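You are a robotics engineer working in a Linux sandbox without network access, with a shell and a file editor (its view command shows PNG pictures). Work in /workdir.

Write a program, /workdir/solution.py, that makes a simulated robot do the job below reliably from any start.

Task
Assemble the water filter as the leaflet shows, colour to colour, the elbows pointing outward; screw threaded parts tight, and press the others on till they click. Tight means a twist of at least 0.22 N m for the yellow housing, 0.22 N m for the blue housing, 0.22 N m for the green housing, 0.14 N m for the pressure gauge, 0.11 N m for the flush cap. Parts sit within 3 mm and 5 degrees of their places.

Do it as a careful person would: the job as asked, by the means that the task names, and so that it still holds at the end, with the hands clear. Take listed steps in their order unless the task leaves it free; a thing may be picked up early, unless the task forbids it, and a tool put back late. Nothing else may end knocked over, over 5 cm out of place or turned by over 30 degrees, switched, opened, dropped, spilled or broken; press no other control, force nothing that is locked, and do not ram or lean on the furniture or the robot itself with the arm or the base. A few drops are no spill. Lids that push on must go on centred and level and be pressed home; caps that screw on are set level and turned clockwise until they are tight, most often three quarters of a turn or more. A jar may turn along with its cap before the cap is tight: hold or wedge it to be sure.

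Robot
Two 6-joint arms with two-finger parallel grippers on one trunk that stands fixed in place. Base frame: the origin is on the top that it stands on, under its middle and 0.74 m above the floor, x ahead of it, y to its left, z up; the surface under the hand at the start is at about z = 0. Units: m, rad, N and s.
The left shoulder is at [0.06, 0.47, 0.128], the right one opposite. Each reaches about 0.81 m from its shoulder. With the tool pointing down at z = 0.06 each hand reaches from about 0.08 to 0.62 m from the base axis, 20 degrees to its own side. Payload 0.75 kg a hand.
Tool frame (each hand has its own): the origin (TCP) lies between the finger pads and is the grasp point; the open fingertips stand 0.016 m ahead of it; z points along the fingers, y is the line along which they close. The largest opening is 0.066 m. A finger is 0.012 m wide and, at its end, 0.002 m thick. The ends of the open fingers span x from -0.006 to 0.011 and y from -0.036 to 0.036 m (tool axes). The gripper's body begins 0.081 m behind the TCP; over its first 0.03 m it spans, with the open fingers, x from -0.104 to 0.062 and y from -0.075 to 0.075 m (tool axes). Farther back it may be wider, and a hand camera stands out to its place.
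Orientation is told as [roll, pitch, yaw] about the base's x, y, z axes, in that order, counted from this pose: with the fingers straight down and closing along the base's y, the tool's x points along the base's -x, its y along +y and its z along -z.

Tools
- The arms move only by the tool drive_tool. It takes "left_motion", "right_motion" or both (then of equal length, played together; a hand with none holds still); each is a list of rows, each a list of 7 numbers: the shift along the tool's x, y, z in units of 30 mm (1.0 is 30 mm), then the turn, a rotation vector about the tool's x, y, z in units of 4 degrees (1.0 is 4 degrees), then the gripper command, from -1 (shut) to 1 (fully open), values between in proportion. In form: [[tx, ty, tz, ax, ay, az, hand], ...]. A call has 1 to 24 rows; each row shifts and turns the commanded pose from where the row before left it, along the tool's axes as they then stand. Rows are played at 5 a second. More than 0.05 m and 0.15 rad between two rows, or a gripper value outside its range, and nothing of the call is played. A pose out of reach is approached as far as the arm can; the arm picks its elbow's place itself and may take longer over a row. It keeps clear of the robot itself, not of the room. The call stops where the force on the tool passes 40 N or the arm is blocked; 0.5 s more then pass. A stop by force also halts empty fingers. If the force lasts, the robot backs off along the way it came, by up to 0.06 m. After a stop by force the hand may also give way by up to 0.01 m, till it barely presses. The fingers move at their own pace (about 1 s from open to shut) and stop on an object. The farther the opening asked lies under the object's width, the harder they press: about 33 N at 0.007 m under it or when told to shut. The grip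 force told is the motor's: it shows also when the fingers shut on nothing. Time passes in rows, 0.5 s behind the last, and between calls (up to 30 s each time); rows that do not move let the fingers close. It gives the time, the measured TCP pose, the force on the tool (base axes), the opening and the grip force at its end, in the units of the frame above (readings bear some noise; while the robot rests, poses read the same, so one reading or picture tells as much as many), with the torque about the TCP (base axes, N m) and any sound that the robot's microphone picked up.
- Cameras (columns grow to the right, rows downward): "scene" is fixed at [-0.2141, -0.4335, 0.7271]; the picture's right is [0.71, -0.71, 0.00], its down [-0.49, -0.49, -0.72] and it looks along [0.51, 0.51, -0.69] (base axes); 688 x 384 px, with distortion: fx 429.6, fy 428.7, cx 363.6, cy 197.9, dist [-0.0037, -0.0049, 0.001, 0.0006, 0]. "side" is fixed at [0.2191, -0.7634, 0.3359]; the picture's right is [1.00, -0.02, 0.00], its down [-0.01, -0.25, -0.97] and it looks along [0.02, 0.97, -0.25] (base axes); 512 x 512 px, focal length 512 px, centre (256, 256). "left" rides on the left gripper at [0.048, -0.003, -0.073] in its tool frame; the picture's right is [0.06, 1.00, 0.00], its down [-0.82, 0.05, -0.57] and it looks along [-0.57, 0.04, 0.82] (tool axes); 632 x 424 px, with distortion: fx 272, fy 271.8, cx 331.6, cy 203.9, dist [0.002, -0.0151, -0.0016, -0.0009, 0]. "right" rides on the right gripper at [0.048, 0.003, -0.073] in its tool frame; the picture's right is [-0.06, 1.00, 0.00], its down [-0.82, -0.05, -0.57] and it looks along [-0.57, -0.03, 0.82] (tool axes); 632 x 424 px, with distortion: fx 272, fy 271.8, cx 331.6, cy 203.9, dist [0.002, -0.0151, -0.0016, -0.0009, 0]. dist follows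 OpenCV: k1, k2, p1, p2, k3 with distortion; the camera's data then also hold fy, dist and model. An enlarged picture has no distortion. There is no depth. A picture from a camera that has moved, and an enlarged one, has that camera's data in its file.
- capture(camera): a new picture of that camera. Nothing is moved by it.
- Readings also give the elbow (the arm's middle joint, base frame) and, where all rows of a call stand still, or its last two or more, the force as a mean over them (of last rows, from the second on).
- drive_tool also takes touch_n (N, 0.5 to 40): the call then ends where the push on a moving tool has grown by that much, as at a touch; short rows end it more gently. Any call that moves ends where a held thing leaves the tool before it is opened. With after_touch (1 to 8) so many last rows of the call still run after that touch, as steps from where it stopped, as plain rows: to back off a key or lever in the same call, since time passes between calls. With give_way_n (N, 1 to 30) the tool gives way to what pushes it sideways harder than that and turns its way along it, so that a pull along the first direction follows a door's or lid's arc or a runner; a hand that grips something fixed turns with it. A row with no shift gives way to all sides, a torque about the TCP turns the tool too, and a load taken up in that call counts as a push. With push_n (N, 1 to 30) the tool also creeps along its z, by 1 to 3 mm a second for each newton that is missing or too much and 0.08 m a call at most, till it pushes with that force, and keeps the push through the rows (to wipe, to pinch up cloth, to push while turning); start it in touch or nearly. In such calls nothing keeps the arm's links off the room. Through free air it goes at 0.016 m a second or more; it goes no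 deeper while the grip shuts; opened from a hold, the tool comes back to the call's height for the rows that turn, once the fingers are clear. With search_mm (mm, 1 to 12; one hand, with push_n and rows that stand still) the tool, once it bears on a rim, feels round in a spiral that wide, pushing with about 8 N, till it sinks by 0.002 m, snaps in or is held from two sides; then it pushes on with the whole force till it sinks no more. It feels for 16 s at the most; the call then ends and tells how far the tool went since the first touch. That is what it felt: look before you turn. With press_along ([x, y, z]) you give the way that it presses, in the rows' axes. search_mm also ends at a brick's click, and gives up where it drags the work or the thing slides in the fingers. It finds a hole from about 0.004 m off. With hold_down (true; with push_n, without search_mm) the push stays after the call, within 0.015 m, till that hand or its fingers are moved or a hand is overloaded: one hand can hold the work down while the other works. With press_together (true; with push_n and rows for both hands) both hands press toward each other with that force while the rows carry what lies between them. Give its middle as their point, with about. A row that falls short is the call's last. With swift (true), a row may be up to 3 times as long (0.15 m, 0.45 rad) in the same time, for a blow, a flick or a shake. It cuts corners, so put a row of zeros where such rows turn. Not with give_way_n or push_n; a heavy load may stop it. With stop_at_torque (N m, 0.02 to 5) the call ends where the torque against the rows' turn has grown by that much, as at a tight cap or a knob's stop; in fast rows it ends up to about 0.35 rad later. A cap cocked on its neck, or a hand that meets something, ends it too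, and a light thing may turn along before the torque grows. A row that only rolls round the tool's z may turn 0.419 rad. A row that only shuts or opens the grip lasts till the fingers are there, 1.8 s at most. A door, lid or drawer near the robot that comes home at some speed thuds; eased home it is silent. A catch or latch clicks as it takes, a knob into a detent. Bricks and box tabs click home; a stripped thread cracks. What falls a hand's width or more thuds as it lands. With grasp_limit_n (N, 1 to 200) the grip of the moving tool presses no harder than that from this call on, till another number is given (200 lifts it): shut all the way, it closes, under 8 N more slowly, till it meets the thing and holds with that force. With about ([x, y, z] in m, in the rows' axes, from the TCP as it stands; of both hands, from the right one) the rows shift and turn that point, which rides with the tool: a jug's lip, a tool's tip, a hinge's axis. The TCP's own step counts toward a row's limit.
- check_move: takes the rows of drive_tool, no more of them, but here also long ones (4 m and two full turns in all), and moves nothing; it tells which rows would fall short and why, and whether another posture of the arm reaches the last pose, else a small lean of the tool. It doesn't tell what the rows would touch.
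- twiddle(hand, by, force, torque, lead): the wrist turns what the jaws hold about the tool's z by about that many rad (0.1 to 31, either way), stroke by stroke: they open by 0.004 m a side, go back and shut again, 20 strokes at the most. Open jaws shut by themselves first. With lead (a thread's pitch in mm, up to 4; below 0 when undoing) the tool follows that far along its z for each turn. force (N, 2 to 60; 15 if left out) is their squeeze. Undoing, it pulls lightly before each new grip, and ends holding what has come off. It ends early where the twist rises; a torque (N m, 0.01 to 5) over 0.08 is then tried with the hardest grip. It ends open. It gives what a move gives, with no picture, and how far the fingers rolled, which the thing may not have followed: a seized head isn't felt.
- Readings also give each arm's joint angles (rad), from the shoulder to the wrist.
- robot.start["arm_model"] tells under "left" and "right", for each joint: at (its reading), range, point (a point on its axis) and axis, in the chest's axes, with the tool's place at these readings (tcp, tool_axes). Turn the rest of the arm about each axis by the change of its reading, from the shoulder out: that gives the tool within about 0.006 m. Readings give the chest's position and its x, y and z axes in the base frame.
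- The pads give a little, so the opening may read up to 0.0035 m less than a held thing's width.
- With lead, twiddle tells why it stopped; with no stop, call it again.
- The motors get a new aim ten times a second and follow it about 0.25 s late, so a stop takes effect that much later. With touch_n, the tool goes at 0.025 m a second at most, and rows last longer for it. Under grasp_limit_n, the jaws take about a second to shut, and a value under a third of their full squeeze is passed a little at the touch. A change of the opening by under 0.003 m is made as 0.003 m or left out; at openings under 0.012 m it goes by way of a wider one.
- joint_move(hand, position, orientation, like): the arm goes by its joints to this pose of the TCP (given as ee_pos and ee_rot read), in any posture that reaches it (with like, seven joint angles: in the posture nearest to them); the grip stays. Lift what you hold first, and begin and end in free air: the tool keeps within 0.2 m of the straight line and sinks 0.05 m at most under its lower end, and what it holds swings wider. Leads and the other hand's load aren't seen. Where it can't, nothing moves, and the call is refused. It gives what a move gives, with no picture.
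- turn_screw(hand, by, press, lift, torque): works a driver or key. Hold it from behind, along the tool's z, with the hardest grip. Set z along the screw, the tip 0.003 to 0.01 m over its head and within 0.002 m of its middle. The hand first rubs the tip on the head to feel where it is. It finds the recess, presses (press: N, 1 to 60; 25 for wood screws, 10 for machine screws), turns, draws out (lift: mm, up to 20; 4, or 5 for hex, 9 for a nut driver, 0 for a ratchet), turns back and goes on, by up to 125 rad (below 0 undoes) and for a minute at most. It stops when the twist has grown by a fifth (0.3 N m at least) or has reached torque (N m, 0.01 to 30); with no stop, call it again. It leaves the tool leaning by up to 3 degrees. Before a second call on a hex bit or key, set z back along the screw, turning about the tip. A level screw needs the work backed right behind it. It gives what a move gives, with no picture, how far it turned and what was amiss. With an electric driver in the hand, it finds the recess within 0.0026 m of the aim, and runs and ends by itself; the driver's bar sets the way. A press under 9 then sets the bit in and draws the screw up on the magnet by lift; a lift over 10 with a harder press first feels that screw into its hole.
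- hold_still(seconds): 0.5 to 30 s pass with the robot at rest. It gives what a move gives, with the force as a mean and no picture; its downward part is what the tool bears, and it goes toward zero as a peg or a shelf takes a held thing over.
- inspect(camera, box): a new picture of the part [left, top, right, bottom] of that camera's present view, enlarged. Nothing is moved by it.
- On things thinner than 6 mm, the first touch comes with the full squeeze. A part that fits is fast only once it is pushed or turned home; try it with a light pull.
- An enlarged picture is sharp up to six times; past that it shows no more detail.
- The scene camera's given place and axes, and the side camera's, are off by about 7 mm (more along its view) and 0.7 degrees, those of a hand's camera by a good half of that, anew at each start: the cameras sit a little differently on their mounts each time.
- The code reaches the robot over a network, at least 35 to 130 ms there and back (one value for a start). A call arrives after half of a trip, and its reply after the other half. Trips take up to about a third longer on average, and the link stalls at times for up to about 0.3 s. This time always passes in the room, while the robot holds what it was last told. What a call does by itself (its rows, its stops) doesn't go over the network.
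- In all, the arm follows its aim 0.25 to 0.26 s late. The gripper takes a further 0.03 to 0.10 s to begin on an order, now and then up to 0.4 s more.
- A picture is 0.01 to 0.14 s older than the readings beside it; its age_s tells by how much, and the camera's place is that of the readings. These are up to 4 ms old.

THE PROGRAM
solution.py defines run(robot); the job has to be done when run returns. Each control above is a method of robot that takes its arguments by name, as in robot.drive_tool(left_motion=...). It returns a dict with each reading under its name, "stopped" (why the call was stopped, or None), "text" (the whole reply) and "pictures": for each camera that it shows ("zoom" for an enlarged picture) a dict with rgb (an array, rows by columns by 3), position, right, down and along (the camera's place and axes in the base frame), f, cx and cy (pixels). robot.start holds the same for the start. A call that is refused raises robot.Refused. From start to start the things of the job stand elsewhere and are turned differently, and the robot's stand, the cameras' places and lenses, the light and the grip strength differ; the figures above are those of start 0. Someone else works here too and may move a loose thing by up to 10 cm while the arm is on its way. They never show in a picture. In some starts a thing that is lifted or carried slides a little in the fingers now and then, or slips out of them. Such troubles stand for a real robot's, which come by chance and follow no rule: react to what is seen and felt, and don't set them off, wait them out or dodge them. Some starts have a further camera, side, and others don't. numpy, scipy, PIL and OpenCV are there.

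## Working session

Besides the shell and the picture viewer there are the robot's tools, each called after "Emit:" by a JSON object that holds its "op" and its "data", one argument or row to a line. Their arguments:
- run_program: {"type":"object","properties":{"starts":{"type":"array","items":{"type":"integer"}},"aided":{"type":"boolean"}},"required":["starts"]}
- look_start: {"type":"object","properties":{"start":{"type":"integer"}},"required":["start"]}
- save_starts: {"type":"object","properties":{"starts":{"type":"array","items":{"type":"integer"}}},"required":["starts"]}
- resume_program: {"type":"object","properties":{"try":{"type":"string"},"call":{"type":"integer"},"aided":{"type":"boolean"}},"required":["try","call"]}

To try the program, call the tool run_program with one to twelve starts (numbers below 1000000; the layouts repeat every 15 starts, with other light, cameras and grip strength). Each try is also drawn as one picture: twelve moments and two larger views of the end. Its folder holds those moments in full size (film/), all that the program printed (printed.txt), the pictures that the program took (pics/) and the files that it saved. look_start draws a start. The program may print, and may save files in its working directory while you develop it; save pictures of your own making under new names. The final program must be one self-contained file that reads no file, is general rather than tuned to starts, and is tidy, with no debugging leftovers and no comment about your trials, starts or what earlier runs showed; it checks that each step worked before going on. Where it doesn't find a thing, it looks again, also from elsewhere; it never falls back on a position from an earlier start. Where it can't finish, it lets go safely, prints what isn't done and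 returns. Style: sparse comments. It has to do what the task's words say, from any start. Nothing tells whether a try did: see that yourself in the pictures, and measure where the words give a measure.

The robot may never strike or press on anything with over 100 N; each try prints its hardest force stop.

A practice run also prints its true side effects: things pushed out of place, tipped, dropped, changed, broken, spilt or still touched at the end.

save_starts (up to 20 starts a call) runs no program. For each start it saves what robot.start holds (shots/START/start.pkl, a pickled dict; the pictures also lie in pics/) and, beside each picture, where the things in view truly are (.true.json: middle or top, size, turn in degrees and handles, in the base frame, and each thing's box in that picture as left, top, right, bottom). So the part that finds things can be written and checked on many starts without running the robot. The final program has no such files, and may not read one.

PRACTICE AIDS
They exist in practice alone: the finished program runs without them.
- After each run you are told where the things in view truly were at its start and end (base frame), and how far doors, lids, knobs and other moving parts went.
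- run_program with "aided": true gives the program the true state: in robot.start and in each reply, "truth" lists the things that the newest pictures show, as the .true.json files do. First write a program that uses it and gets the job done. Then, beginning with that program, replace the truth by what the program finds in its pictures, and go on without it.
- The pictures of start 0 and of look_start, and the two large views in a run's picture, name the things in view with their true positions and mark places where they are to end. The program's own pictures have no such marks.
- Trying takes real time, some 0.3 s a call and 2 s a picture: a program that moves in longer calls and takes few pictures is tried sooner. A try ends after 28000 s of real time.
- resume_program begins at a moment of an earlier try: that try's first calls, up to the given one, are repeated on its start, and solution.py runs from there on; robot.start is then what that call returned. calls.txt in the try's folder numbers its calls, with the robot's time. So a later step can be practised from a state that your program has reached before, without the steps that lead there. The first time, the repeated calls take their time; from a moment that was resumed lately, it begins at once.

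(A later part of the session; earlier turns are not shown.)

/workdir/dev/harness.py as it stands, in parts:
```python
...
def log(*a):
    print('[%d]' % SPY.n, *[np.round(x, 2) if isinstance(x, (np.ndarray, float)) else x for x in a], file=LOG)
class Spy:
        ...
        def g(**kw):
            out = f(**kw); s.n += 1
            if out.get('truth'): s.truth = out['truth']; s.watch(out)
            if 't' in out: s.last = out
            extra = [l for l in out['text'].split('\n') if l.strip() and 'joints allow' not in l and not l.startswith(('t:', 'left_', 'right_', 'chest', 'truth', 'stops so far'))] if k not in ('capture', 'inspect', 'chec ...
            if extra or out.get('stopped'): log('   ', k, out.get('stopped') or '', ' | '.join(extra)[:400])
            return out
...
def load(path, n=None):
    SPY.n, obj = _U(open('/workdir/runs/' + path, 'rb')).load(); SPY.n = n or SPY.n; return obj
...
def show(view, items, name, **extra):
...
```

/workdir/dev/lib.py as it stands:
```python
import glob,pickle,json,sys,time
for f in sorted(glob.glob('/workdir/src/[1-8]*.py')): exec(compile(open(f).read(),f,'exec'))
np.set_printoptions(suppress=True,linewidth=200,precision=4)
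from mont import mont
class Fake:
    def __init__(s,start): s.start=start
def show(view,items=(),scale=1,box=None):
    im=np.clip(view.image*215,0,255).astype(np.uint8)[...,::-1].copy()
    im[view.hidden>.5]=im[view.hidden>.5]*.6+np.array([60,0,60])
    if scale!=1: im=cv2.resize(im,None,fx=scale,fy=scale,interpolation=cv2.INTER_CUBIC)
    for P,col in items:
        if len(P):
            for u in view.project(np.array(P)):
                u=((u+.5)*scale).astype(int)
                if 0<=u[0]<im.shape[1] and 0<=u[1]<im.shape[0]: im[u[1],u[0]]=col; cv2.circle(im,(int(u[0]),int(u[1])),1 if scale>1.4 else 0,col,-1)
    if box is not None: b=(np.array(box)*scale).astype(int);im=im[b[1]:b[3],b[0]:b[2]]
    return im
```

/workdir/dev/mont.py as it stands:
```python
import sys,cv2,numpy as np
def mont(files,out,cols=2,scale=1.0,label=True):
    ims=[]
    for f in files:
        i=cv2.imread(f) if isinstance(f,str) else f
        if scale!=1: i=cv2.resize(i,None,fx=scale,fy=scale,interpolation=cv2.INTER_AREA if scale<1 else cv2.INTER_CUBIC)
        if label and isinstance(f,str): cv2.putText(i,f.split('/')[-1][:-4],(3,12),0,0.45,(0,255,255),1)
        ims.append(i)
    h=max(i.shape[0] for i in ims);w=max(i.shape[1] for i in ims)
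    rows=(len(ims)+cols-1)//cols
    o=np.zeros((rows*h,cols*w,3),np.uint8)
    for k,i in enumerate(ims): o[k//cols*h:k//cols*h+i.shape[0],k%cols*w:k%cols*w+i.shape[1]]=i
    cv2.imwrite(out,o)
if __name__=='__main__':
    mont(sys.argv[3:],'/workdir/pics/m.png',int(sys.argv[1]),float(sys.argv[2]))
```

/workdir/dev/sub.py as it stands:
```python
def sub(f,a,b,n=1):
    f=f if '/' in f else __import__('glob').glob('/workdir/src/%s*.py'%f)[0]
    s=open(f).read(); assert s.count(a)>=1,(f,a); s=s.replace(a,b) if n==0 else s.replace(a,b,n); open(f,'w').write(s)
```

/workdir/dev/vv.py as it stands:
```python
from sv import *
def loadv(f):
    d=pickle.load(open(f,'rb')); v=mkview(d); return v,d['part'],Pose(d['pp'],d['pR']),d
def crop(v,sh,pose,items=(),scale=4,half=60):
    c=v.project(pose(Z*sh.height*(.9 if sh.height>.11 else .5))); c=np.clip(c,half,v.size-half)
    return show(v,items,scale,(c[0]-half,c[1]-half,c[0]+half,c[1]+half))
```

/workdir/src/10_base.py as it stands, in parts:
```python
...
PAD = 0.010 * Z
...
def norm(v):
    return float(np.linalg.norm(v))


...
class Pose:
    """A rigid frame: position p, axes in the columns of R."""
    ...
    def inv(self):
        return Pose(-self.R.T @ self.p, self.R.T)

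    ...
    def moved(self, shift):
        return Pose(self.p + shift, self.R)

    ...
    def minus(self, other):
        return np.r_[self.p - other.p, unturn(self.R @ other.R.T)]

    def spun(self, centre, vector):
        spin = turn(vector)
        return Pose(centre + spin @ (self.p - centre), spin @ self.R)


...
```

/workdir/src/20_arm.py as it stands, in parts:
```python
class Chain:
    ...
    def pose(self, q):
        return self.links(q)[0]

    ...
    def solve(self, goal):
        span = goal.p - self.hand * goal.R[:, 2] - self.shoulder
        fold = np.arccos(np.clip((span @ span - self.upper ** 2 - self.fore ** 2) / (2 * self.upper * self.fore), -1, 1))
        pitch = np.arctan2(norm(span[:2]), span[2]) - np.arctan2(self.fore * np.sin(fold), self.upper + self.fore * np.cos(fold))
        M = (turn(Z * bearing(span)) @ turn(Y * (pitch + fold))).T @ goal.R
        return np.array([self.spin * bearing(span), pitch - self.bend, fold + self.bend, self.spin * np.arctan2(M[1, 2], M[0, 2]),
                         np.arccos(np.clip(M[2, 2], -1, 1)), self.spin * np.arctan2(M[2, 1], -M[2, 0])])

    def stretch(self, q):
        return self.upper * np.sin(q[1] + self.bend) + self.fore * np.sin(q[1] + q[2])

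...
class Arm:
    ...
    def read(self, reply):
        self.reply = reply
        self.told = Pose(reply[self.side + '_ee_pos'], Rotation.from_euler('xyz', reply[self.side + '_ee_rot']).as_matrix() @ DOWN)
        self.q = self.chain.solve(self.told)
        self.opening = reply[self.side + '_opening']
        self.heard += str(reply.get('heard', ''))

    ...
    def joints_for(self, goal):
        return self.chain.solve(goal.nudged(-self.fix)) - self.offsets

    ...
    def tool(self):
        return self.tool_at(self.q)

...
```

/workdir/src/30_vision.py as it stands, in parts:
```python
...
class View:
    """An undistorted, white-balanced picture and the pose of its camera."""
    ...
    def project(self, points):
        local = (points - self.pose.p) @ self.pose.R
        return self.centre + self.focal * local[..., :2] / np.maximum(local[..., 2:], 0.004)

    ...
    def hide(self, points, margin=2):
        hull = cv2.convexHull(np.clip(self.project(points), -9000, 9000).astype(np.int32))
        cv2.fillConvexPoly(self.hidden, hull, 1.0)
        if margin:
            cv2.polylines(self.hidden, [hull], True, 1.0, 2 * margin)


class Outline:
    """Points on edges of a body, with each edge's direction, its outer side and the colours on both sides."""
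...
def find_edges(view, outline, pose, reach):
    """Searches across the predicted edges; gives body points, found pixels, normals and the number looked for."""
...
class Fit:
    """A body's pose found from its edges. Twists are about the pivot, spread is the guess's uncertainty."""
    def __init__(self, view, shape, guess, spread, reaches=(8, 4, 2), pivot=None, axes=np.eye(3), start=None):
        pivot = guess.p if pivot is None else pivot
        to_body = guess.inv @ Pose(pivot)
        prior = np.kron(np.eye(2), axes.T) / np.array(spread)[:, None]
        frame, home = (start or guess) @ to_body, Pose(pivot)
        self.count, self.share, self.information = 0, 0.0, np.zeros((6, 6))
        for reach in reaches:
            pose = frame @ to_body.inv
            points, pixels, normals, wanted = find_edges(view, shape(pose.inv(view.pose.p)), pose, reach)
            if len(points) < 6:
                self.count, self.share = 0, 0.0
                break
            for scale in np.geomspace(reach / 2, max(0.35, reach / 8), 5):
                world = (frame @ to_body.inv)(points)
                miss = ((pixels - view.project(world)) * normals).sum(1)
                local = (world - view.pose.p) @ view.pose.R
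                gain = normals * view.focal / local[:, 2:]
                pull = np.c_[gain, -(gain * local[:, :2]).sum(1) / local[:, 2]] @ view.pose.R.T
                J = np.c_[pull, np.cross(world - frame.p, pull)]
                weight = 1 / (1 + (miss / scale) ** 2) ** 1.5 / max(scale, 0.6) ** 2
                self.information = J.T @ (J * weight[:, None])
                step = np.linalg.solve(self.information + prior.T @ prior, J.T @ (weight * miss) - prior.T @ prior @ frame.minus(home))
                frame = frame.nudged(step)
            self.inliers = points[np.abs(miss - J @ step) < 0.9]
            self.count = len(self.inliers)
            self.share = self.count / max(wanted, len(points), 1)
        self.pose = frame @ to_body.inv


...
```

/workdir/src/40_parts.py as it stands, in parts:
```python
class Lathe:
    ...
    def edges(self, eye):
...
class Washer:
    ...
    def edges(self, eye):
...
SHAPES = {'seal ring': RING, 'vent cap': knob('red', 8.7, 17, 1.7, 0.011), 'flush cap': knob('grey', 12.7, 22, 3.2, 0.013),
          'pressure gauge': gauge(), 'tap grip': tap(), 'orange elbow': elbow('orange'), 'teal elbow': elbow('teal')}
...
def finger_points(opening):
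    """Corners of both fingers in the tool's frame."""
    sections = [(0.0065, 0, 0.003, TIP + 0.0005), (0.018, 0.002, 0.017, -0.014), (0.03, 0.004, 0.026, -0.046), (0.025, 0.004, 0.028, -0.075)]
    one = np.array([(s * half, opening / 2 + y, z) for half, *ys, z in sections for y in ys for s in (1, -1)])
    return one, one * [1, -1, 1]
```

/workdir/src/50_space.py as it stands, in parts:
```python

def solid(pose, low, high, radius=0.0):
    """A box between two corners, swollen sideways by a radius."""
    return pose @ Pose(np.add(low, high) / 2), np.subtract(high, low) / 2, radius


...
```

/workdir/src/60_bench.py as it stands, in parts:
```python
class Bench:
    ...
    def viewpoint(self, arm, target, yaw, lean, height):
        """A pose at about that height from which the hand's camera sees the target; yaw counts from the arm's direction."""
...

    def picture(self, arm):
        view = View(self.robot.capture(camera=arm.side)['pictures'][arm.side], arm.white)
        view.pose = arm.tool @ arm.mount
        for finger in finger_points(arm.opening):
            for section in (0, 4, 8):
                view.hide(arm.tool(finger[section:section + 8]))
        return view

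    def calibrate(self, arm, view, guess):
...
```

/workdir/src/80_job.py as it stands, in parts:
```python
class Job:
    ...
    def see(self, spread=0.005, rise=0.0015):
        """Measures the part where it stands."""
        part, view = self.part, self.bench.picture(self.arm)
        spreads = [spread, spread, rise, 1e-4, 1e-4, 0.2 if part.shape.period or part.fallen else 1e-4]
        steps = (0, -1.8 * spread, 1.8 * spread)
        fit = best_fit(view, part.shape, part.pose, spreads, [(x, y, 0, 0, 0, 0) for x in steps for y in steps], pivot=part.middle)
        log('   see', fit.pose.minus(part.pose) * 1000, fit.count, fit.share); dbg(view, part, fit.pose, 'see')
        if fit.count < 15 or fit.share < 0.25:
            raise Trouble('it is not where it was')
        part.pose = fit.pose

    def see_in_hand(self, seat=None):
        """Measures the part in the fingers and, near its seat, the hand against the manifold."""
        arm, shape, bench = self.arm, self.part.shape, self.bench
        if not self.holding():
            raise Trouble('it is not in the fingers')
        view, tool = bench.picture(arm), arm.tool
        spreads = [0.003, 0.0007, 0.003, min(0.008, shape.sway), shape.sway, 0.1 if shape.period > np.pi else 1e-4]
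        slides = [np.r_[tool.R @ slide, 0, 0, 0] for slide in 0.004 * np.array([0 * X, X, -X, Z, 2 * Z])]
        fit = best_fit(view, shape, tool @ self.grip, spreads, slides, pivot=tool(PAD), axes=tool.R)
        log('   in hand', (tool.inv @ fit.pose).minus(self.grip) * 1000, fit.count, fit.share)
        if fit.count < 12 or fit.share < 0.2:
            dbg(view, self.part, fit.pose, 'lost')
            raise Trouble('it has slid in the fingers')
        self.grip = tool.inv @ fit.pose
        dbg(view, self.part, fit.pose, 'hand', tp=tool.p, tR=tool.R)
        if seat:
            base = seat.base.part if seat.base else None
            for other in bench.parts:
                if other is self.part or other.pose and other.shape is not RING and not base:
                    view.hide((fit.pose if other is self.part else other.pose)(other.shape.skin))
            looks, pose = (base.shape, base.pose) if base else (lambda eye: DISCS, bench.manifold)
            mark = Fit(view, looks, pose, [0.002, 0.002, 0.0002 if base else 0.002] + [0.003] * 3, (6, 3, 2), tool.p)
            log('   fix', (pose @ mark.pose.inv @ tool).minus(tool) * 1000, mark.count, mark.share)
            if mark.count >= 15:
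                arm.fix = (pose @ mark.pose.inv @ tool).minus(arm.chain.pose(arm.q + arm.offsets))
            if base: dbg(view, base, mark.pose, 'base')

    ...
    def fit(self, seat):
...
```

```bash
cd /workdir/dev && python3 - <<'E'
from sub import sub
sub('30',"""        self.pose = frame @ to_body.inv


def best_fit""","""        self.pose = frame @ to_body.inv
        self.merit = self.count - 1.5 * norm(prior @ frame.minus(home)) ** 2


def best_fit""")
sub('30',"return max(fits, key=lambda fit: fit.count)","return max(fits, key=lambda fit: fit.merit)")
sub('30',"keeps the one that meets the most edges.","keeps the likeliest.")
E
cat > c4.py <<'E'
from vv import *
import collections
rng=np.random.default_rng(0); R=collections.defaultdict(list)
files=[f for f in sorted(glob.glob('../runs/04[38]_start*/v*_hand.pkl')+glob.glob('../runs/04[38]_start*/v*_lost.pkl'))][int(sys.argv[1])::2]
for f in files:
    v,n,p,d=loadv(f); sh=SHAPES[n]
    if sh.colour in ('black','grey','plain'): continue
    Rt=v.pose.R@np.array([[0,-.82,-.57],[1,0,0],[0,-.57,.82]]).T; Rt=Rotation.from_matrix(Rt).as_matrix()
    if '048' in f and ('578' in f or '580' in f): v0,n,p0,d0=loadv('../runs/048_start16/v0576_hand.pkl'); p=Pose(d['tp'],d['tR'])@Pose(d0['tp'],d0['tR']).inv@p0
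    v.hidden[:]=0
    sp=[.003,.0007,.003,min(.008,sh.sway),sh.sway,.1 if sh.period>4 else 1e-4]
    sl=[np.r_[Rt@s,0,0,0] for s in .004*np.array([0*X,X,-X,Z,2*Z])]
    a=best_fit(v,sh,p,sp,sl,pivot=p(Z*sh.hold),axes=Rt)
    dd=Rt@(rng.uniform(-1,1,3)*[.004,0,.003]-Z*.003); g=a.pose.spun(a.pose(Z*sh.hold),Rt[:,1]*rng.normal()*sh.sway).moved(dd)
    b=best_fit(v,sh,g,sp,sl,pivot=g(Z*sh.hold),axes=Rt)
    e0,e=norm(a.pose.p-p.p)*1000,norm(b.pose.p-a.pose.p)*1000
    R[n.split()[-1]].append((a.count,a.share,e0,e))
    if e>1.2 or e0>1.2 or a.share<.3: print(f[8:],n,a.count,round(a.share,2),b.count,'chg %.1f err %.1f'%(e0,e),Rt.T@(a.pose.p-p.p)*1000)
for k in R:
    a=np.array(R[k]); print(k,len(a),'count',a[:,0].min(),np.median(a[:,0]),'share %.2f %.2f'%(a[:,1].min(),np.median(a[:,1])),'chg %.2f err %.2f'%(np.median(a[:,2]),np.median(a[:,3])))
E
(python3 c4.py 0 > /tmp/a.txt 2>&1 & python3 c4.py 1 > /tmp/b.txt 2>&1; wait; cat /tmp/a.txt /tmp/b.txt | cut -c1-140)
```

```text
043_start15/v0232_hand.pkl yellow housing 83 0.49 84 chg 2.2 err 0.3 [ 1.1214  1.5866 -1.0446]
043_start15/v0239_hand.pkl yellow housing 48 0.29 47 chg 0.3 err 0.2 [ 0.1705  0.1464 -0.2197]
043_start15/v0350_hand.pkl blue housing 70 0.34 75 chg 2.1 err 0.8 [-1.5933  0.4191  1.3809]
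043_start15/v0404_hand.pkl green housing 90 0.44 87 chg 1.5 err 0.5 [-1.3678  0.4477  0.5378]
043_start15/v0411_hand.pkl green housing 78 0.38 77 chg 1.3 err 0.3 [-1.1842 -0.3617  0.3331]
043_start15/v0518_hand.pkl vent cap 50 0.69 52 chg 2.4 err 0.5 [-1.5182  0.2308  1.786 ]
043_start15/v0522_hand.pkl vent cap 56 0.78 57 chg 1.6 err 0.9 [ 0.8714 -0.4816 -1.3093]
043_start16/v0152_hand.pkl yellow cartridge 90 0.29 90 chg 0.2 err 0.0 [ 0.0217 -0.0426 -0.1431]
043_start16/v0525_hand.pkl vent cap 55 0.76 56 chg 1.3 err 0.2 [-1.1412  0.2504  0.614 ]
043_start16/v0534_hand.pkl vent cap 57 0.79 53 chg 2.4 err 0.4 [ 0.9032 -0.3428 -2.1516]
043_start16/v0938_hand.pkl teal elbow 67 0.4 67 chg 1.3 err 0.2 [-0.9159 -0.0083  0.8816]
043_start17/v0258_hand.pkl yellow housing 125 0.61 120 chg 1.8 err 0.4 [ 0.57   1.335 -0.988]
043_start17/v0346_hand.pkl blue housing 69 0.33 70 chg 2.6 err 0.4 [-2.1329  0.0145  1.5611]
043_start17/v0545_hand.pkl vent cap 63 0.88 62 chg 2.9 err 0.1 [-1.8004  0.0722  2.2239]
043_start17/v0549_hand.pkl vent cap 61 0.85 55 chg 1.0 err 1.6 [ 0.3772 -0.3452 -0.8796]
043_start18/v0255_hand.pkl green cartridge 104 0.39 42 chg 0.3 err 10.8 [-0.0081  0.0038  0.3213]
043_start18/v0407_hand.pkl blue housing 95 0.47 106 chg 1.3 err 0.7 [-0.5868  1.0093  0.5225]
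043_start18/v0424_hand.pkl blue housing 124 0.61 124 chg 1.3 err 0.1 [ 0.0935 -1.2336 -0.2138]
043_start18/v0474_hand.pkl green housing 89 0.44 91 chg 1.5 err 0.3 [-0.252   1.4524  0.0468]
043_start18/v0603_hand.pkl vent cap 50 0.69 51 chg 1.5 err 1.0 [-1.0933  0.2154  1.0771]
043_start18/v0756_hand.pkl vent cap 53 0.74 53 chg 1.3 err 0.7 [ 0.5854 -0.2975 -1.1746]
cartridge 21 count 88.0 121.0 share 0.29 0.39 chg 0.08 err 0.01
housing 25 count 48.0 92.0 share 0.29 0.45 chg 0.98 err 0.36
cap 19 count 44.0 50.0 share 0.64 0.71 chg 0.94 err 0.23
elbow 8 count 66.0 81.5 share 0.38 0.46 chg 0.04 err 0.06
043_start15/v0154_hand.pkl yellow cartridge 115 0.37 80 chg 0.0 err 5.8 [-0.0023  0.0379 -0.0078]
043_start15/v0199_hand.pkl green cartridge 74 0.28 75 chg 0.3 err 0.1 [-0.0188  0.0547 -0.265 ]
043_start15/v0206_hand.pkl green cartridge 75 0.28 72 chg 0.6 err 0.5 [-0.0791  0.1596 -0.5571]
043_start15/v0235_hand.pkl yellow housing 75 0.44 77 chg 1.3 err 0.2 [ 0.4189  1.206  -0.2974]
043_start15/v0354_hand.pkl blue housing 63 0.31 73 chg 0.3 err 2.5 [-0.036  -0.269  -0.0137]
043_start15/v0520_hand.pkl vent cap 59 0.82 58 chg 1.7 err 0.4 [ 0.8087 -0.463  -1.4259]
043_start16/v0334_hand.pkl blue housing 91 0.45 92 chg 1.5 err 0.7 [-1.1784  0.0989  0.8703]
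043_start16/v0523_hand.pkl vent cap 53 0.74 54 chg 2.0 err 0.1 [-1.3147 -0.079   1.5051]
043_start16/v0942_hand.pkl teal elbow 81 0.48 85 chg 1.3 err 0.2 [-0.9434  0.8395  0.3422]
043_start17/v0179_hand.pkl blue cartridge 127 0.4 86 chg 0.1 err 5.9 [-0.088  -0.0266 -0.0498]
043_start17/v0255_hand.pkl yellow housing 117 0.57 113 chg 1.8 err 1.5 [ 0.3939  1.6423 -0.7496]
043_start17/v0349_hand.pkl blue housing 110 0.53 106 chg 1.4 err 0.2 [-0.3989 -1.3005  0.3492]
043_start17/v0415_hand.pkl green housing 70 0.34 70 chg 0.4 err 3.3 [ 0.079   0.3688 -0.0133]
043_start18/v0253_hand.pkl green cartridge 107 0.4 46 chg 0.7 err 15.4 [-0.0372 -0.0445  0.6895]
043_start18/v0403_hand.pkl blue housing 104 0.51 109 chg 1.3 err 0.5 [-0.6465  1.1155  0.3895]
043_start18/v0477_hand.pkl green housing 105 0.52 103 chg 1.3 err 0.3 [-0.1489  1.2564  0.0821]
043_start18/v0599_lost.pkl vent cap 52 0.72 52 chg 2.6 err 1.1 [-1.6056 -0.7443  1.8501]
043_start18/v0736_hand.pkl vent cap 55 0.76 58 chg 1.8 err 0.6 [-1.2348  0.1571  1.3231]
043_start18/v0758_hand.pkl vent cap 52 0.72 53 chg 1.4 err 0.5 [ 0.5788 -0.3542 -1.2037]
043_start18/v0802_hand.pkl vent cap 54 0.77 56 chg 1.2 err 0.2 [-0.4113 -0.0087  1.147 ]
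cartridge 24 count 74.0 116.0 share 0.28 0.40 chg 0.12 err 0.02
housing 23 count 63.0 104.0 share 0.31 0.51 chg 0.93 err 0.22
cap 19 count 41.0 52.0 share 0.60 0.72 chg 0.48 err 0.21
elbow 9 count 63.0 81.0 share 0.37 0.45 chg 0.04 err 0.05
```

```bash
cd /workdir/dev && cat > c5.py <<'E'
from vv import *
out=[]
for f in sys.argv[1:]:
    v,n,p,d=loadv(glob.glob('../runs/043_start'+f+'_*.pkl')[0]); sh=SHAPES[n]
    Rt=v.pose.R@np.array([[0,-.82,-.57],[1,0,0],[0,-.57,.82]]).T; Rt=Rotation.from_matrix(Rt).as_matrix()
    v.hidden[:]=0
    sp=[.003,.0007,.003,min(.008,sh.sway),sh.sway,.1 if sh.period>4 else 1e-4]
    a=best_fit(v,sh,p,sp,[np.r_[Rt@s,0,0,0] for s in .004*np.array([0*X,X,-X,Z,2*Z])],pivot=p(Z*sh.hold),axes=Rt)
    P=a.pose(np.array(sh(a.pose.inv(v.pose.p)).points))
    c=v.project(P).mean(0); h=150 if 'hous' in n else 50; c=np.clip(c,h,v.size-h)
    out.append(show(v,[(P,(255,0,255)),(a.pose(a.inliers),(0,255,0))],210/h,(c[0]-h,c[1]-h,c[0]+h,c[1]+h))[:418,:418])
mont(out,'/workdir/pics/m.png',3)
E
python3 c5.py 15/v0232 15/v0350 17/v0255 15/v0518 15/v0522 17/v0545
```

```text
(no output)
```

View /workdir/pics/m.png

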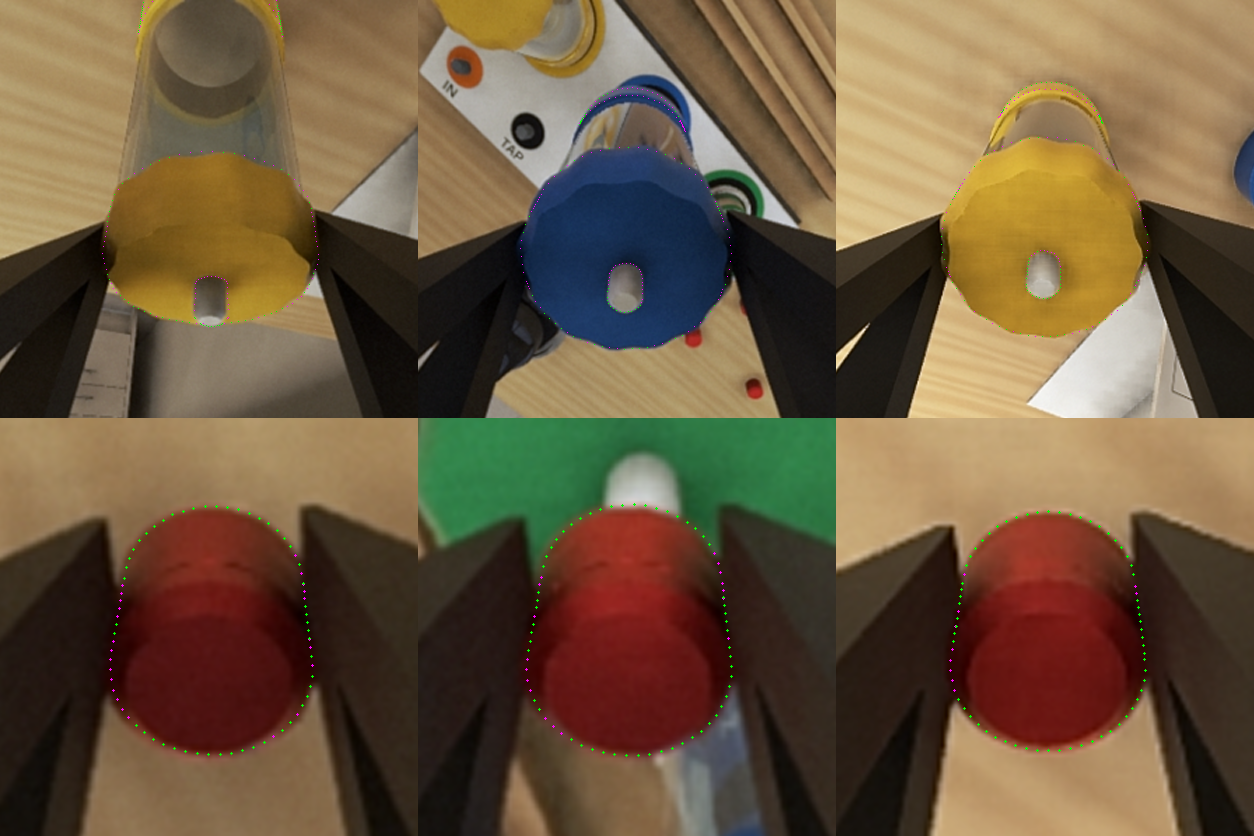

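```bash
cd /workdir/dev && grep -h ' push' ../runs/043_start1[5-8]/log.txt ../runs/04[5-7]*/log.txt | python3 -c "
import sys,re,numpy as np
L=[]
for l in sys.stdin:
    v=[float(x) for x in re.findall(r'\[([-\d. e]+)\]',l)[1].split()]; L.append((round(np.hypot(*v[:2]),1),v[2],l.split()[2]))
print(sorted(L)[-14:],len(L))"; grep -h ' probe' ../runs/04[5-8]*/log.txt | cut -c1-60
python3 - <<'E'
from sub import sub
sub('30',"""                self.information = J.T @ (J * weight[:, None])
                step = np.linalg.solve(self.information + prior.T @ prior, J.T @ (weight * miss) - prior.T @ prior @ frame.minus(home))
""","""                # Blur and glare shift all edges outward or inward alike, which says nothing of the distance.
                common = weight / (weight.sum() + 4)
                pulls = (J - common @ J) * weight[:, None]
                self.information = pulls.T @ J
                step = np.linalg.solve(self.information + prior.T @ prior, pulls.T @ miss - prior.T @ prior @ frame.minus(home))
""")
sub('30',"self.inliers = points[np.abs(miss - J @ step) < 0.9]","miss -= J @ step\n            self.inliers = points[np.abs(miss - np.clip(common @ miss, -0.5, 0.5)) < 0.9]")
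sub('60',"""    def picture(self, arm):
        view = View(self.robot.capture(camera=arm.side)['pictures'][arm.side], arm.white)
        view.pose = arm.tool @ arm.mount
        for finger in finger_points(arm.opening):
            for section in (0, 4, 8):
                view.hide(arm.tool(finger[section:section + 8]))
        return view
""","""    def picture(self, arm, subject=None):
        \"\"\"The fingers are masked, except where they serve as the backdrop of a coloured part between them.\"\"\"
        view = View(self.robot.capture(camera=arm.side)['pictures'][arm.side], arm.white)
        view.pose = arm.tool @ arm.mount
        if not subject or subject.shape.colour in ('black', 'grey', 'plain'):
            hide_fingers(view, arm)
        return view
""")
sub('50',"""def solid(pose""","""def hide_fingers(view, arm):
    for finger in finger_points(arm.opening):
        for section in (0, 4, 8):
            view.hide(arm.tool(finger[section:section + 8]))


def solid(pose""")
sub('80',"part, view = self.part, self.bench.picture(self.arm)","part, view = self.part, self.bench.picture(self.arm, self.part)")
sub('80',"""        view, tool = bench.picture(arm), arm.tool
        spreads = [0.003, 0.0007, 0.003, min(0.008, shape.sway), shape.sway, 0.1 if shape.period > np.pi else 1e-4]
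        slides = [np.r_[tool.R @ slide, 0, 0, 0] for slide in 0.004 * np.array([0 * X, X, -X, Z, 2 * Z])]
        fit = best_fit(view, shape, tool @ self.grip, spreads, slides, pivot=tool(PAD), axes=tool.R)
        log('   in hand', (tool.inv @ fit.pose).minus(self.grip) * 1000, fit.count, fit.share)
""","""        view, tool = bench.picture(arm, self.part), arm.tool
        spreads = np.array([0.003, 0.0007, 0.003, min(0.008, shape.sway), shape.sway, 0.1 if shape.period > np.pi else 1e-4])
        slides = [np.r_[tool.R @ (x, 0, z), tool.R @ Y * sway * shape.sway]
                  for z in (0, 0.004, 0.008) for x, sway in ((0, 0), (0.004, 0), (-0.004, 0), (0, 1.5), (0, -1.5))]
        held = Fit(view, shape, tool @ self.grip, spreads * [0.3, 1, 0.3, 1, 0.4, 1], (5, 3, 2), tool(PAD), tool.R)
        slid = best_fit(view, shape, tool @ self.grip, spreads, slides, pivot=tool(PAD), axes=tool.R)
        fit = slid if slid.count > 1.15 * held.count + 5 else held
        log('   in hand', (tool.inv @ fit.pose).minus(self.grip) * 1000, fit.count, fit.share, held.count, slid.count)
""")
sub('80',"""            base = seat.base.part if seat.base else None
""","""            base = seat.base.part if seat.base else None
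            hide_fingers(view, arm)
""")
E
cat > c4.py <<'E'
from vv import *
import collections
rng=np.random.default_rng(0); R=collections.defaultdict(list)
files=[f for f in sorted(glob.glob('../runs/04[38]_start*/v*_hand.pkl')+glob.glob('../runs/04[38]_start*/v*_lost.pkl'))][int(sys.argv[1])::2]
def infit(v,sh,g,Rt):
    sp=np.array([.003,.0007,.003,min(.008,sh.sway),sh.sway,.1 if sh.period>4 else 1e-4])
    sl=[np.r_[Rt@(x,0,z),Rt@Y*s*sh.sway] for z in (0,.004,.008) for x,s in ((0,0),(.004,0),(-.004,0),(0,1.5),(0,-1.5))]
    held=Fit(v,sh,g,sp*[.3,1,.3,1,.4,1],(5,3,2),g(Z*sh.hold),Rt); slid=best_fit(v,sh,g,sp,sl,pivot=g(Z*sh.hold),axes=Rt)
    return (slid,1) if slid.count>1.15*held.count+5 else (held,0)
for f in files:
    v,n,p,d=loadv(f); sh=SHAPES[n]
    if sh.colour in ('black','grey','plain'): continue
    Rt=v.pose.R@np.array([[0,-.82,-.57],[1,0,0],[0,-.57,.82]]).T; Rt=Rotation.from_matrix(Rt).as_matrix()
    if '048' in f and ('578' in f or '580' in f): v0,n,p0,d0=loadv('../runs/048_start16/v0576_hand.pkl'); p=Pose(d['tp'],d['tR'])@Pose(d0['tp'],d0['tR']).inv@p0
    v.hidden[:]=0
    a,s=infit(v,sh,p,Rt)
    dd=Rt@(rng.uniform(-1,1,3)*[.004,0,.003]-Z*.003); g=a.pose.spun(a.pose(Z*sh.hold),Rt[:,1]*rng.normal()*sh.sway).moved(dd)
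    b,_=infit(v,sh,g,Rt)
    e0,e=norm(a.pose.p-p.p)*1000,norm((Rt.T@(b.pose.p-a.pose.p))[:2])*1000
    R[n.split()[-1]].append((a.count,a.share,e0,e,s))
    if e>1.8 or e0>1.8 or a.share<.27: print(f[8:],n,a.count,round(a.share,2),b.count,'chg %.1f err %.1f'%(e0,e),s)
for k in R:
    a=np.array(R[k]); print(k,len(a),'count',a[:,0].min(),np.median(a[:,0]),'share %.2f %.2f'%(a[:,1].min(),np.median(a[:,1])),'chg %.2f err %.2f'%(np.median(a[:,2]),np.median(a[:,3])),'slid',a[:,4].sum())
E
(python3 c4.py 0 > /tmp/a.txt 2>&1 & python3 c4.py 1 > /tmp/b.txt 2>&1; wait; cat /tmp/a.txt /tmp/b.txt | cut -c1-140)
```

```text
[(np.float64(4.6), -2.34, '8'), (np.float64(4.7), -2.13, '4'), (np.float64(4.8), -2.66, '4'), (np.float64(4.9), -3.73, '16'), (np.float64(4.9), -1.86, '8'), (np.float64(4.9), 0.67, '12'), (np.float64(5.1), -3.49, '12'), (np.float64(5.1), -1.78, '4'), (np.float64(5.3), -2.67, '12'), (np.float64(5.9), 0.55, '16'), (np.float64(13.3), -3.01, '20'), (np.float64(21.6), -13.47, '24'), (np.float64(22.3), -14.94, '32'), (np.float64(22.8), -15.25, '28')] 148
[101]    probe [-0.08 -0.32  3.67] [ 2.24 -2.47  3.84] [([0.
[176]    probe [-0.44  0.27  3.61] [ 1.73 -2.74  3.77] [([0.
[198]    probe [-0.12  0.32  3.01] [ 1.35 -2.47  3.75] [([0.
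[101]    probe [ 0.24 -0.15  2.9 ] [ 1.66 -2.79  4.2 ] [([0.
[141]    probe [-0.43  0.41  4.59] [ 2.01 -4.48  4.1 ] [([0.
[584]    probe [-3.52  4.22  5.6 ] [ 0.69 -1.17  3.68] [([0.
043_start15/v0239_hand.pkl yellow housing 45 0.27 48 chg 0.3 err 0.1 0
043_start15/v0404_hand.pkl green housing 93 0.46 96 chg 2.0 err 0.5 0
043_start15/v0522_hand.pkl vent cap 49 0.68 46 chg 0.3 err 2.3 0
043_start16/v0259_hand.pkl yellow housing 99 0.49 102 chg 0.8 err 2.0 0
043_start16/v0277_hand.pkl yellow housing 92 0.45 69 chg 1.1 err 2.1 0
043_start16/v0284_hand.pkl yellow housing 84 0.41 85 chg 2.3 err 0.1 1
043_start16/v0336_hand.pkl blue housing 91 0.45 92 chg 1.9 err 0.3 0
043_start16/v1009_hand.pkl teal elbow 72 0.42 73 chg 0.4 err 4.1 0
043_start17/v0258_hand.pkl yellow housing 118 0.58 102 chg 2.0 err 0.6 0
043_start17/v0346_hand.pkl blue housing 60 0.29 64 chg 1.7 err 1.8 0
043_start17/v0549_hand.pkl vent cap 54 0.75 51 chg 0.4 err 2.4 0
043_start18/v0474_hand.pkl green housing 89 0.44 57 chg 1.4 err 3.4 0
cartridge 21 count 88.0 120.0 share 0.30 0.39 chg 0.09 err 0.01 slid 0.0
housing 25 count 45.0 84.0 share 0.27 0.42 chg 1.27 err 0.50 slid 2.0
cap 19 count 39.0 49.0 share 0.54 0.69 chg 0.29 err 0.42 slid 0.0
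elbow 8 count 62.0 80.0 share 0.37 0.45 chg 0.24 err 0.24 slid 0.0
043_start15/v0354_hand.pkl blue housing 73 0.35 74 chg 5.0 err 0.2 1
043_start15/v0407_hand.pkl green housing 81 0.4 64 chg 0.9 err 2.5 0
043_start16/v0334_hand.pkl blue housing 101 0.5 89 chg 1.6 err 2.2 0
043_start16/v0352_hand.pkl blue housing 79 0.39 55 chg 0.8 err 3.7 1
043_start17/v0156_hand.pkl yellow cartridge 98 0.31 89 chg 0.2 err 2.1 0
043_start17/v0179_hand.pkl blue cartridge 121 0.38 88 chg 0.1 err 6.0 0
043_start17/v0255_hand.pkl yellow housing 116 0.57 109 chg 2.0 err 0.2 0
043_start17/v0349_hand.pkl blue housing 87 0.42 80 chg 2.1 err 0.5 0
043_start17/v0407_hand.pkl green housing 94 0.46 54 chg 0.4 err 3.3 0
043_start18/v0758_hand.pkl vent cap 47 0.65 47 chg 0.3 err 2.1 0
cartridge 24 count 74.0 115.0 share 0.28 0.39 chg 0.11 err 0.02 slid 0.0
housing 23 count 62.0 92.0 share 0.30 0.45 chg 1.13 err 0.46 slid 5.0
cap 19 count 41.0 50.0 share 0.60 0.70 chg 0.25 err 0.46 slid 0.0
elbow 9 count 65.0 75.0 share 0.38 0.43 chg 0.32 err 0.07 slid 0.0
```

```bash
cd /workdir/dev && cat > c5.py <<'E'
from vv import *
src=open('c4.py').read(); exec(src[src.index('def infit'):src.index('for f in files')])
out=[]
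for f in sys.argv[1:]:
    v,n,p,d=loadv(glob.glob('../runs/043_start'+f+'_*.pkl')[0]); sh=SHAPES[n]
    Rt=v.pose.R@np.array([[0,-.82,-.57],[1,0,0],[0,-.57,.82]]).T; Rt=Rotation.from_matrix(Rt).as_matrix()
    v.hidden[:]=0
    a,s=infit(v,sh,p,Rt); print(f,s,a.count,np.kron(np.eye(2),Rt.T)@a.pose.minus(p)*1000)
    P=a.pose(np.array(sh(a.pose.inv(v.pose.p)).points)); P0=p(np.array(sh(p.inv(v.pose.p)).points))
    c=v.project(P).mean(0); h=120; c=np.clip(c,h,v.size-h)
    out.append(show(v,[(P0,(0,0,255)),(P,(255,0,255)),(a.pose(a.inliers),(0,255,0))],2.6,(c[0]-h,c[1]-h,c[0]+h,c[1]+h))[:620,:620])
mont(out,'/workdir/pics/m.png',2)
E
python3 c5.py 15/v0354 16/v0284 15/v0404 17/v0349
```

```text
15/v0354 1 73 [-3.0984  0.3271  3.9557 -3.7137 -0.6124  0.0011]
16/v0284 1 84 [ -2.007   -0.7665   0.8026   5.6796 -10.6882  -0.0016]
15/v0404 0 93 [  0.3785   1.7735  -0.8496 -13.9282  -0.6464   0.0003]
17/v0349 0 87 [ 1.1957 -0.396  -1.6607  2.952   0.3037 -0.0002]
```

View /workdir/pics/m.png

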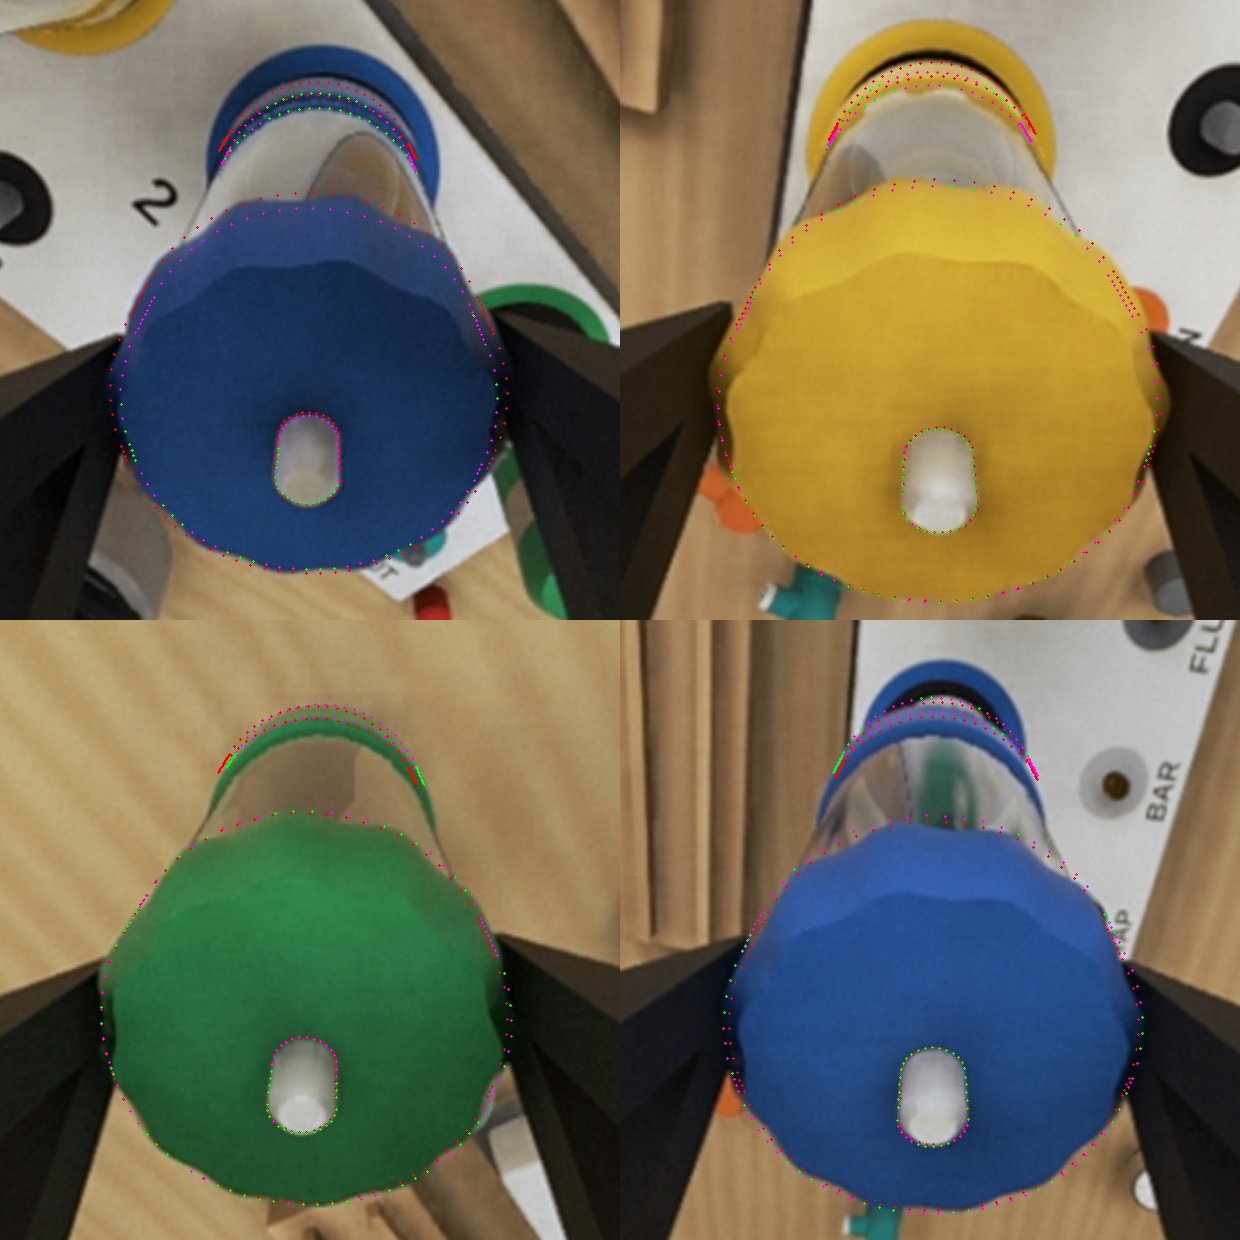

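```bash
cd /workdir/dev && python3 - <<'E'
from sub import sub
sub('30',"""    def __init__(self):
        self.points, self.along,""","""    def __init__(self, rough=0.0):
        self.rough = rough
        self.points, self.along,""")
sub('30',"""            points, pixels, normals, wanted = find_edges(view, shape(pose.inv(view.pose.p)), pose, reach)
""","""            outline = shape(pose.inv(view.pose.p))
            points, pixels, normals, wanted = find_edges(view, outline, pose, reach)
            slack = outline.rough * view.focal[0] / norm(frame.p - view.pose.p) if outline.rough else 0
""")
sub('30',"for scale in np.geomspace(reach / 2, max(0.35, reach / 8), 5):","for scale in np.hypot(np.geomspace(reach / 2, max(0.35, reach / 8), 5), slack):")
sub('30',"-0.5, 0.5)) < 0.9]","-0.5, 0.5)) < 0.9 + slack]")
sub('40',"""with the colour of the face after it.\"\"\"

    def __init__(self, corners, pose=Pose()):
""","""with the colour of the face after it.

    flank: how far from its axis the eye has to be, per height, to make out its edges.
    \"\"\"

    def __init__(self, corners, pose=Pose(), flank=0.0):
        self.flank = flank
""")
sub('40',"usable = [c is not None for c in self.colours]","usable = [c is not None and np.hypot(*eye[:2]) >= self.flank * abs(eye[2]) for c in self.colours]")
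sub('40',"(26.8, 21, None), (0, 21, None)])","(26.8, 21, None), (0, 21, None)], flank=0.8)")
sub('40',"sway=0.06, ease=0.35, falls=()):","sway=0.06, ease=0.35, falls=(), rough=0.0):")
sub('40',"self.width, self.period, self.sway, self.ease = width or 2 * radius, period, sway, ease","self.width, self.period, self.sway, self.ease, self.rough = width or 2 * radius, period, sway, ease, rough")
sub('40',"outline = Outline()","outline = Outline(self.rough)")
sub('40',"ease=0.05, falls=[(90, 0)])","ease=0.05, falls=[(90, 0)], rough=0.0004)")
sub('40',"that it tilts to, in degrees.\n","that it tilts to, in degrees.\n    rough: the depth of its flutes.\n")
E
sed -i "s/if sh.colour in ('black','grey','plain'): continue/if sh.colour in ('black','grey','plain') or sys.argv[2] not in n: continue/; s/v.hidden\[:\]=0/v.hidden[:]=0; v._classes=None/" c4.py
(python3 c4.py 0 housing > /tmp/a.txt 2>&1 & python3 c4.py 1 housing > /tmp/b.txt 2>&1; wait; cat /tmp/a.txt /tmp/b.txt | cut -c1-140)
```

```text
housing 25 count 73.0 98.0 share 0.55 0.74 chg 0.58 err 0.66 slid 0.0
housing 23 count 77.0 104.0 share 0.59 0.79 chg 0.60 err 0.57 slid 0.0
```

```bash
cd /workdir && awk -F'[][]' '$2>=971' runs/048_start16/log.txt | sed -E 's/ +/ /g' | cut -c1-420 | head; tail -5 runs/048_start16/calls.txt; ls runs/048_start16/pics | tail -3; grep -c 'out of reach' runs/048_start16/log.txt;  grep 'out of reach' runs/048_start16/log.txt runs/043*/log.txt | cut -c1-260 | head -8
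```

```text
[971] study [(100, 1.0), (69, 1.0), (66, 0.99), (65, 1.0), (77, 0.81)] (array([ 287.5367, -389.5189, 7.9661]), np.float64(90.00002517952416)) [([0.155, -0.08, 0.009], -75.0, 0), ([0.198, -0.181, 0.009], 135.0, 180), ([0.285, -0.39, 0.009], 10.0, 90)]
[971] stray flush cap 0.85 [162. 272. 0.]
[974] TROUBLE yellow cartridge no clear way [([0.29, 0.215, 0.038], 71.0, 122)]
[974] TROUBLE yellow cartridge no clear way [([0.29, 0.215, 0.038], 71.0, 122)]
[974] TROUBLE yellow cartridge no clear way [([0.29, 0.215, 0.038], 71.0, 122)]
[974] TROUBLE yellow cartridge no clear way [([0.29, 0.215, 0.038], 71.0, 122)]
[974] DONE 3
970 1761.8 s drive_tool
971 1761.8 s capture
972 1768.6 s drive_tool
973 1769.4 s drive_tool
974 1772.0 s drive_tool
995_left.png
998_left.json
998_left.png
0
```

View /workdir/runs/048_start16/film.png

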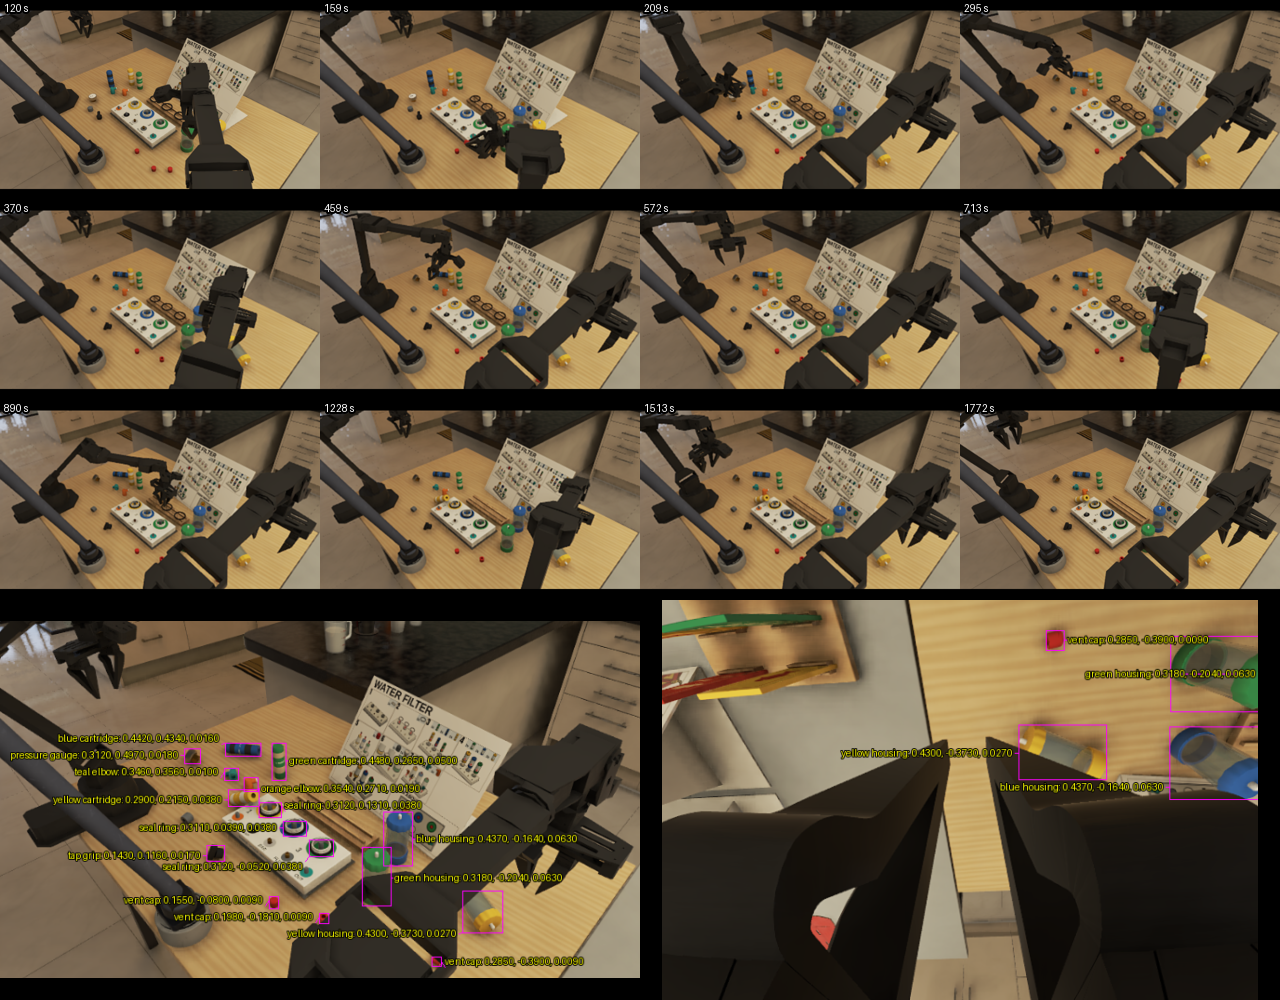

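```bash
cd /workdir/dev && cat > off.py <<'E'
from vv import *
import lib
L=[]
lib.log=lambda *a:print('   ',*[np.round(x,2) if isinstance(x,(np.ndarray,float)) else x for x in a]); lib.tr=lambda n:''
class Rob:
    def check_move(s,**k): return {'text':''}
class U(pickle.Unpickler):
    def persistent_load(s,p): return Rob() if p[0]=='spy' else getattr(lib,p[1]) if p[0]=='cls' else SHAPES[p[1]]
def state(path): return U(open('/workdir/runs/'+path,'rb')).load()[1][0]
E
cat > r1.py <<'E'
from off import *
job=state('048_start16/state_567.pkl'); b=job.bench; a=b.arms[0]
fc=[p for p in b.parts if p.name=='flush cap'][0]
for yaw,lean in ((0, 0.5), (1.4, 0.45), (2.4, 0.2), (0, -0.2), (-1.4, 0.45)):
    p=b.viewpoint(a,np.array([.162,.272,.011]),yaw,lean,.081); q=a.joints_for(p); print(p.p,p.R[:,2],q,a.chain.stretch(q),a.chain.slack(q))
print(a.chain.range, a.q)
E
python3 r1.py; python3 - <<'E'
import json,glob
fs=sorted(glob.glob('/workdir/runs/048_start16/pics/*.json'),key=lambda f:int(f.split('/')[-1].split('_')[0]))[-3:]
for f in fs: print(f,json.load(open(f))['position'])
E
```

```text
[0.1157 0.3802 0.3367] [ 0.0087 -0.0871 -0.9962] [ 0.9363 -0.7781  1.8157  0.0405  2.0258 -0.1477] 0.09018350281113341 0.04073401124453363
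[0.1257 0.2632 0.081 ] [ 0.4148  0.1309 -0.9004] [ 1.6522 -0.2337  2.4177 -0.4631  1.1713  2.159 ] 0.23379111110841036 0.5889826356207833
[0.1556 0.2585 0.081 ] [ 0.052   0.1917 -0.9801] [ 1.2492 -0.1688  2.29   -0.1297  1.1866  2.5863] 0.2639961053702802 0.36798023829208504
[0.1707 0.261  0.081 ] [-0.0911  0.1765 -0.9801] [ 1.0924 -0.1296  2.2487 -0.0115  1.2198 -0.0238] 0.2762885072643538 0.7579591361434989
[0.1932 0.2925 0.081 ] [-0.347  -0.2623 -0.9004] [ 0.5596 -0.2188  2.4039  0.4462  1.1676 -2.1833] 0.2381686648471148 0.602823885343673
[[-3.0543  3.0543]
 [-1.8151  1.2217]
 [ 0.0349  3.1067]
 [-3.0543  3.0543]
 [-1.8326  2.1991]
 [-3.0543  3.0543]] [-0.0824 -0.3643  1.7031 -0.0049  1.8004 -0.1045]
/workdir/runs/048_start16/pics/1034_right.json [0.326, -0.3248, 0.1399]
/workdir/runs/048_start16/pics/1036_right.json [0.2694, -0.3964, 0.1608]
/workdir/runs/048_start16/pics/1038_right.json [0.303, -0.5029, 0.1238]
```

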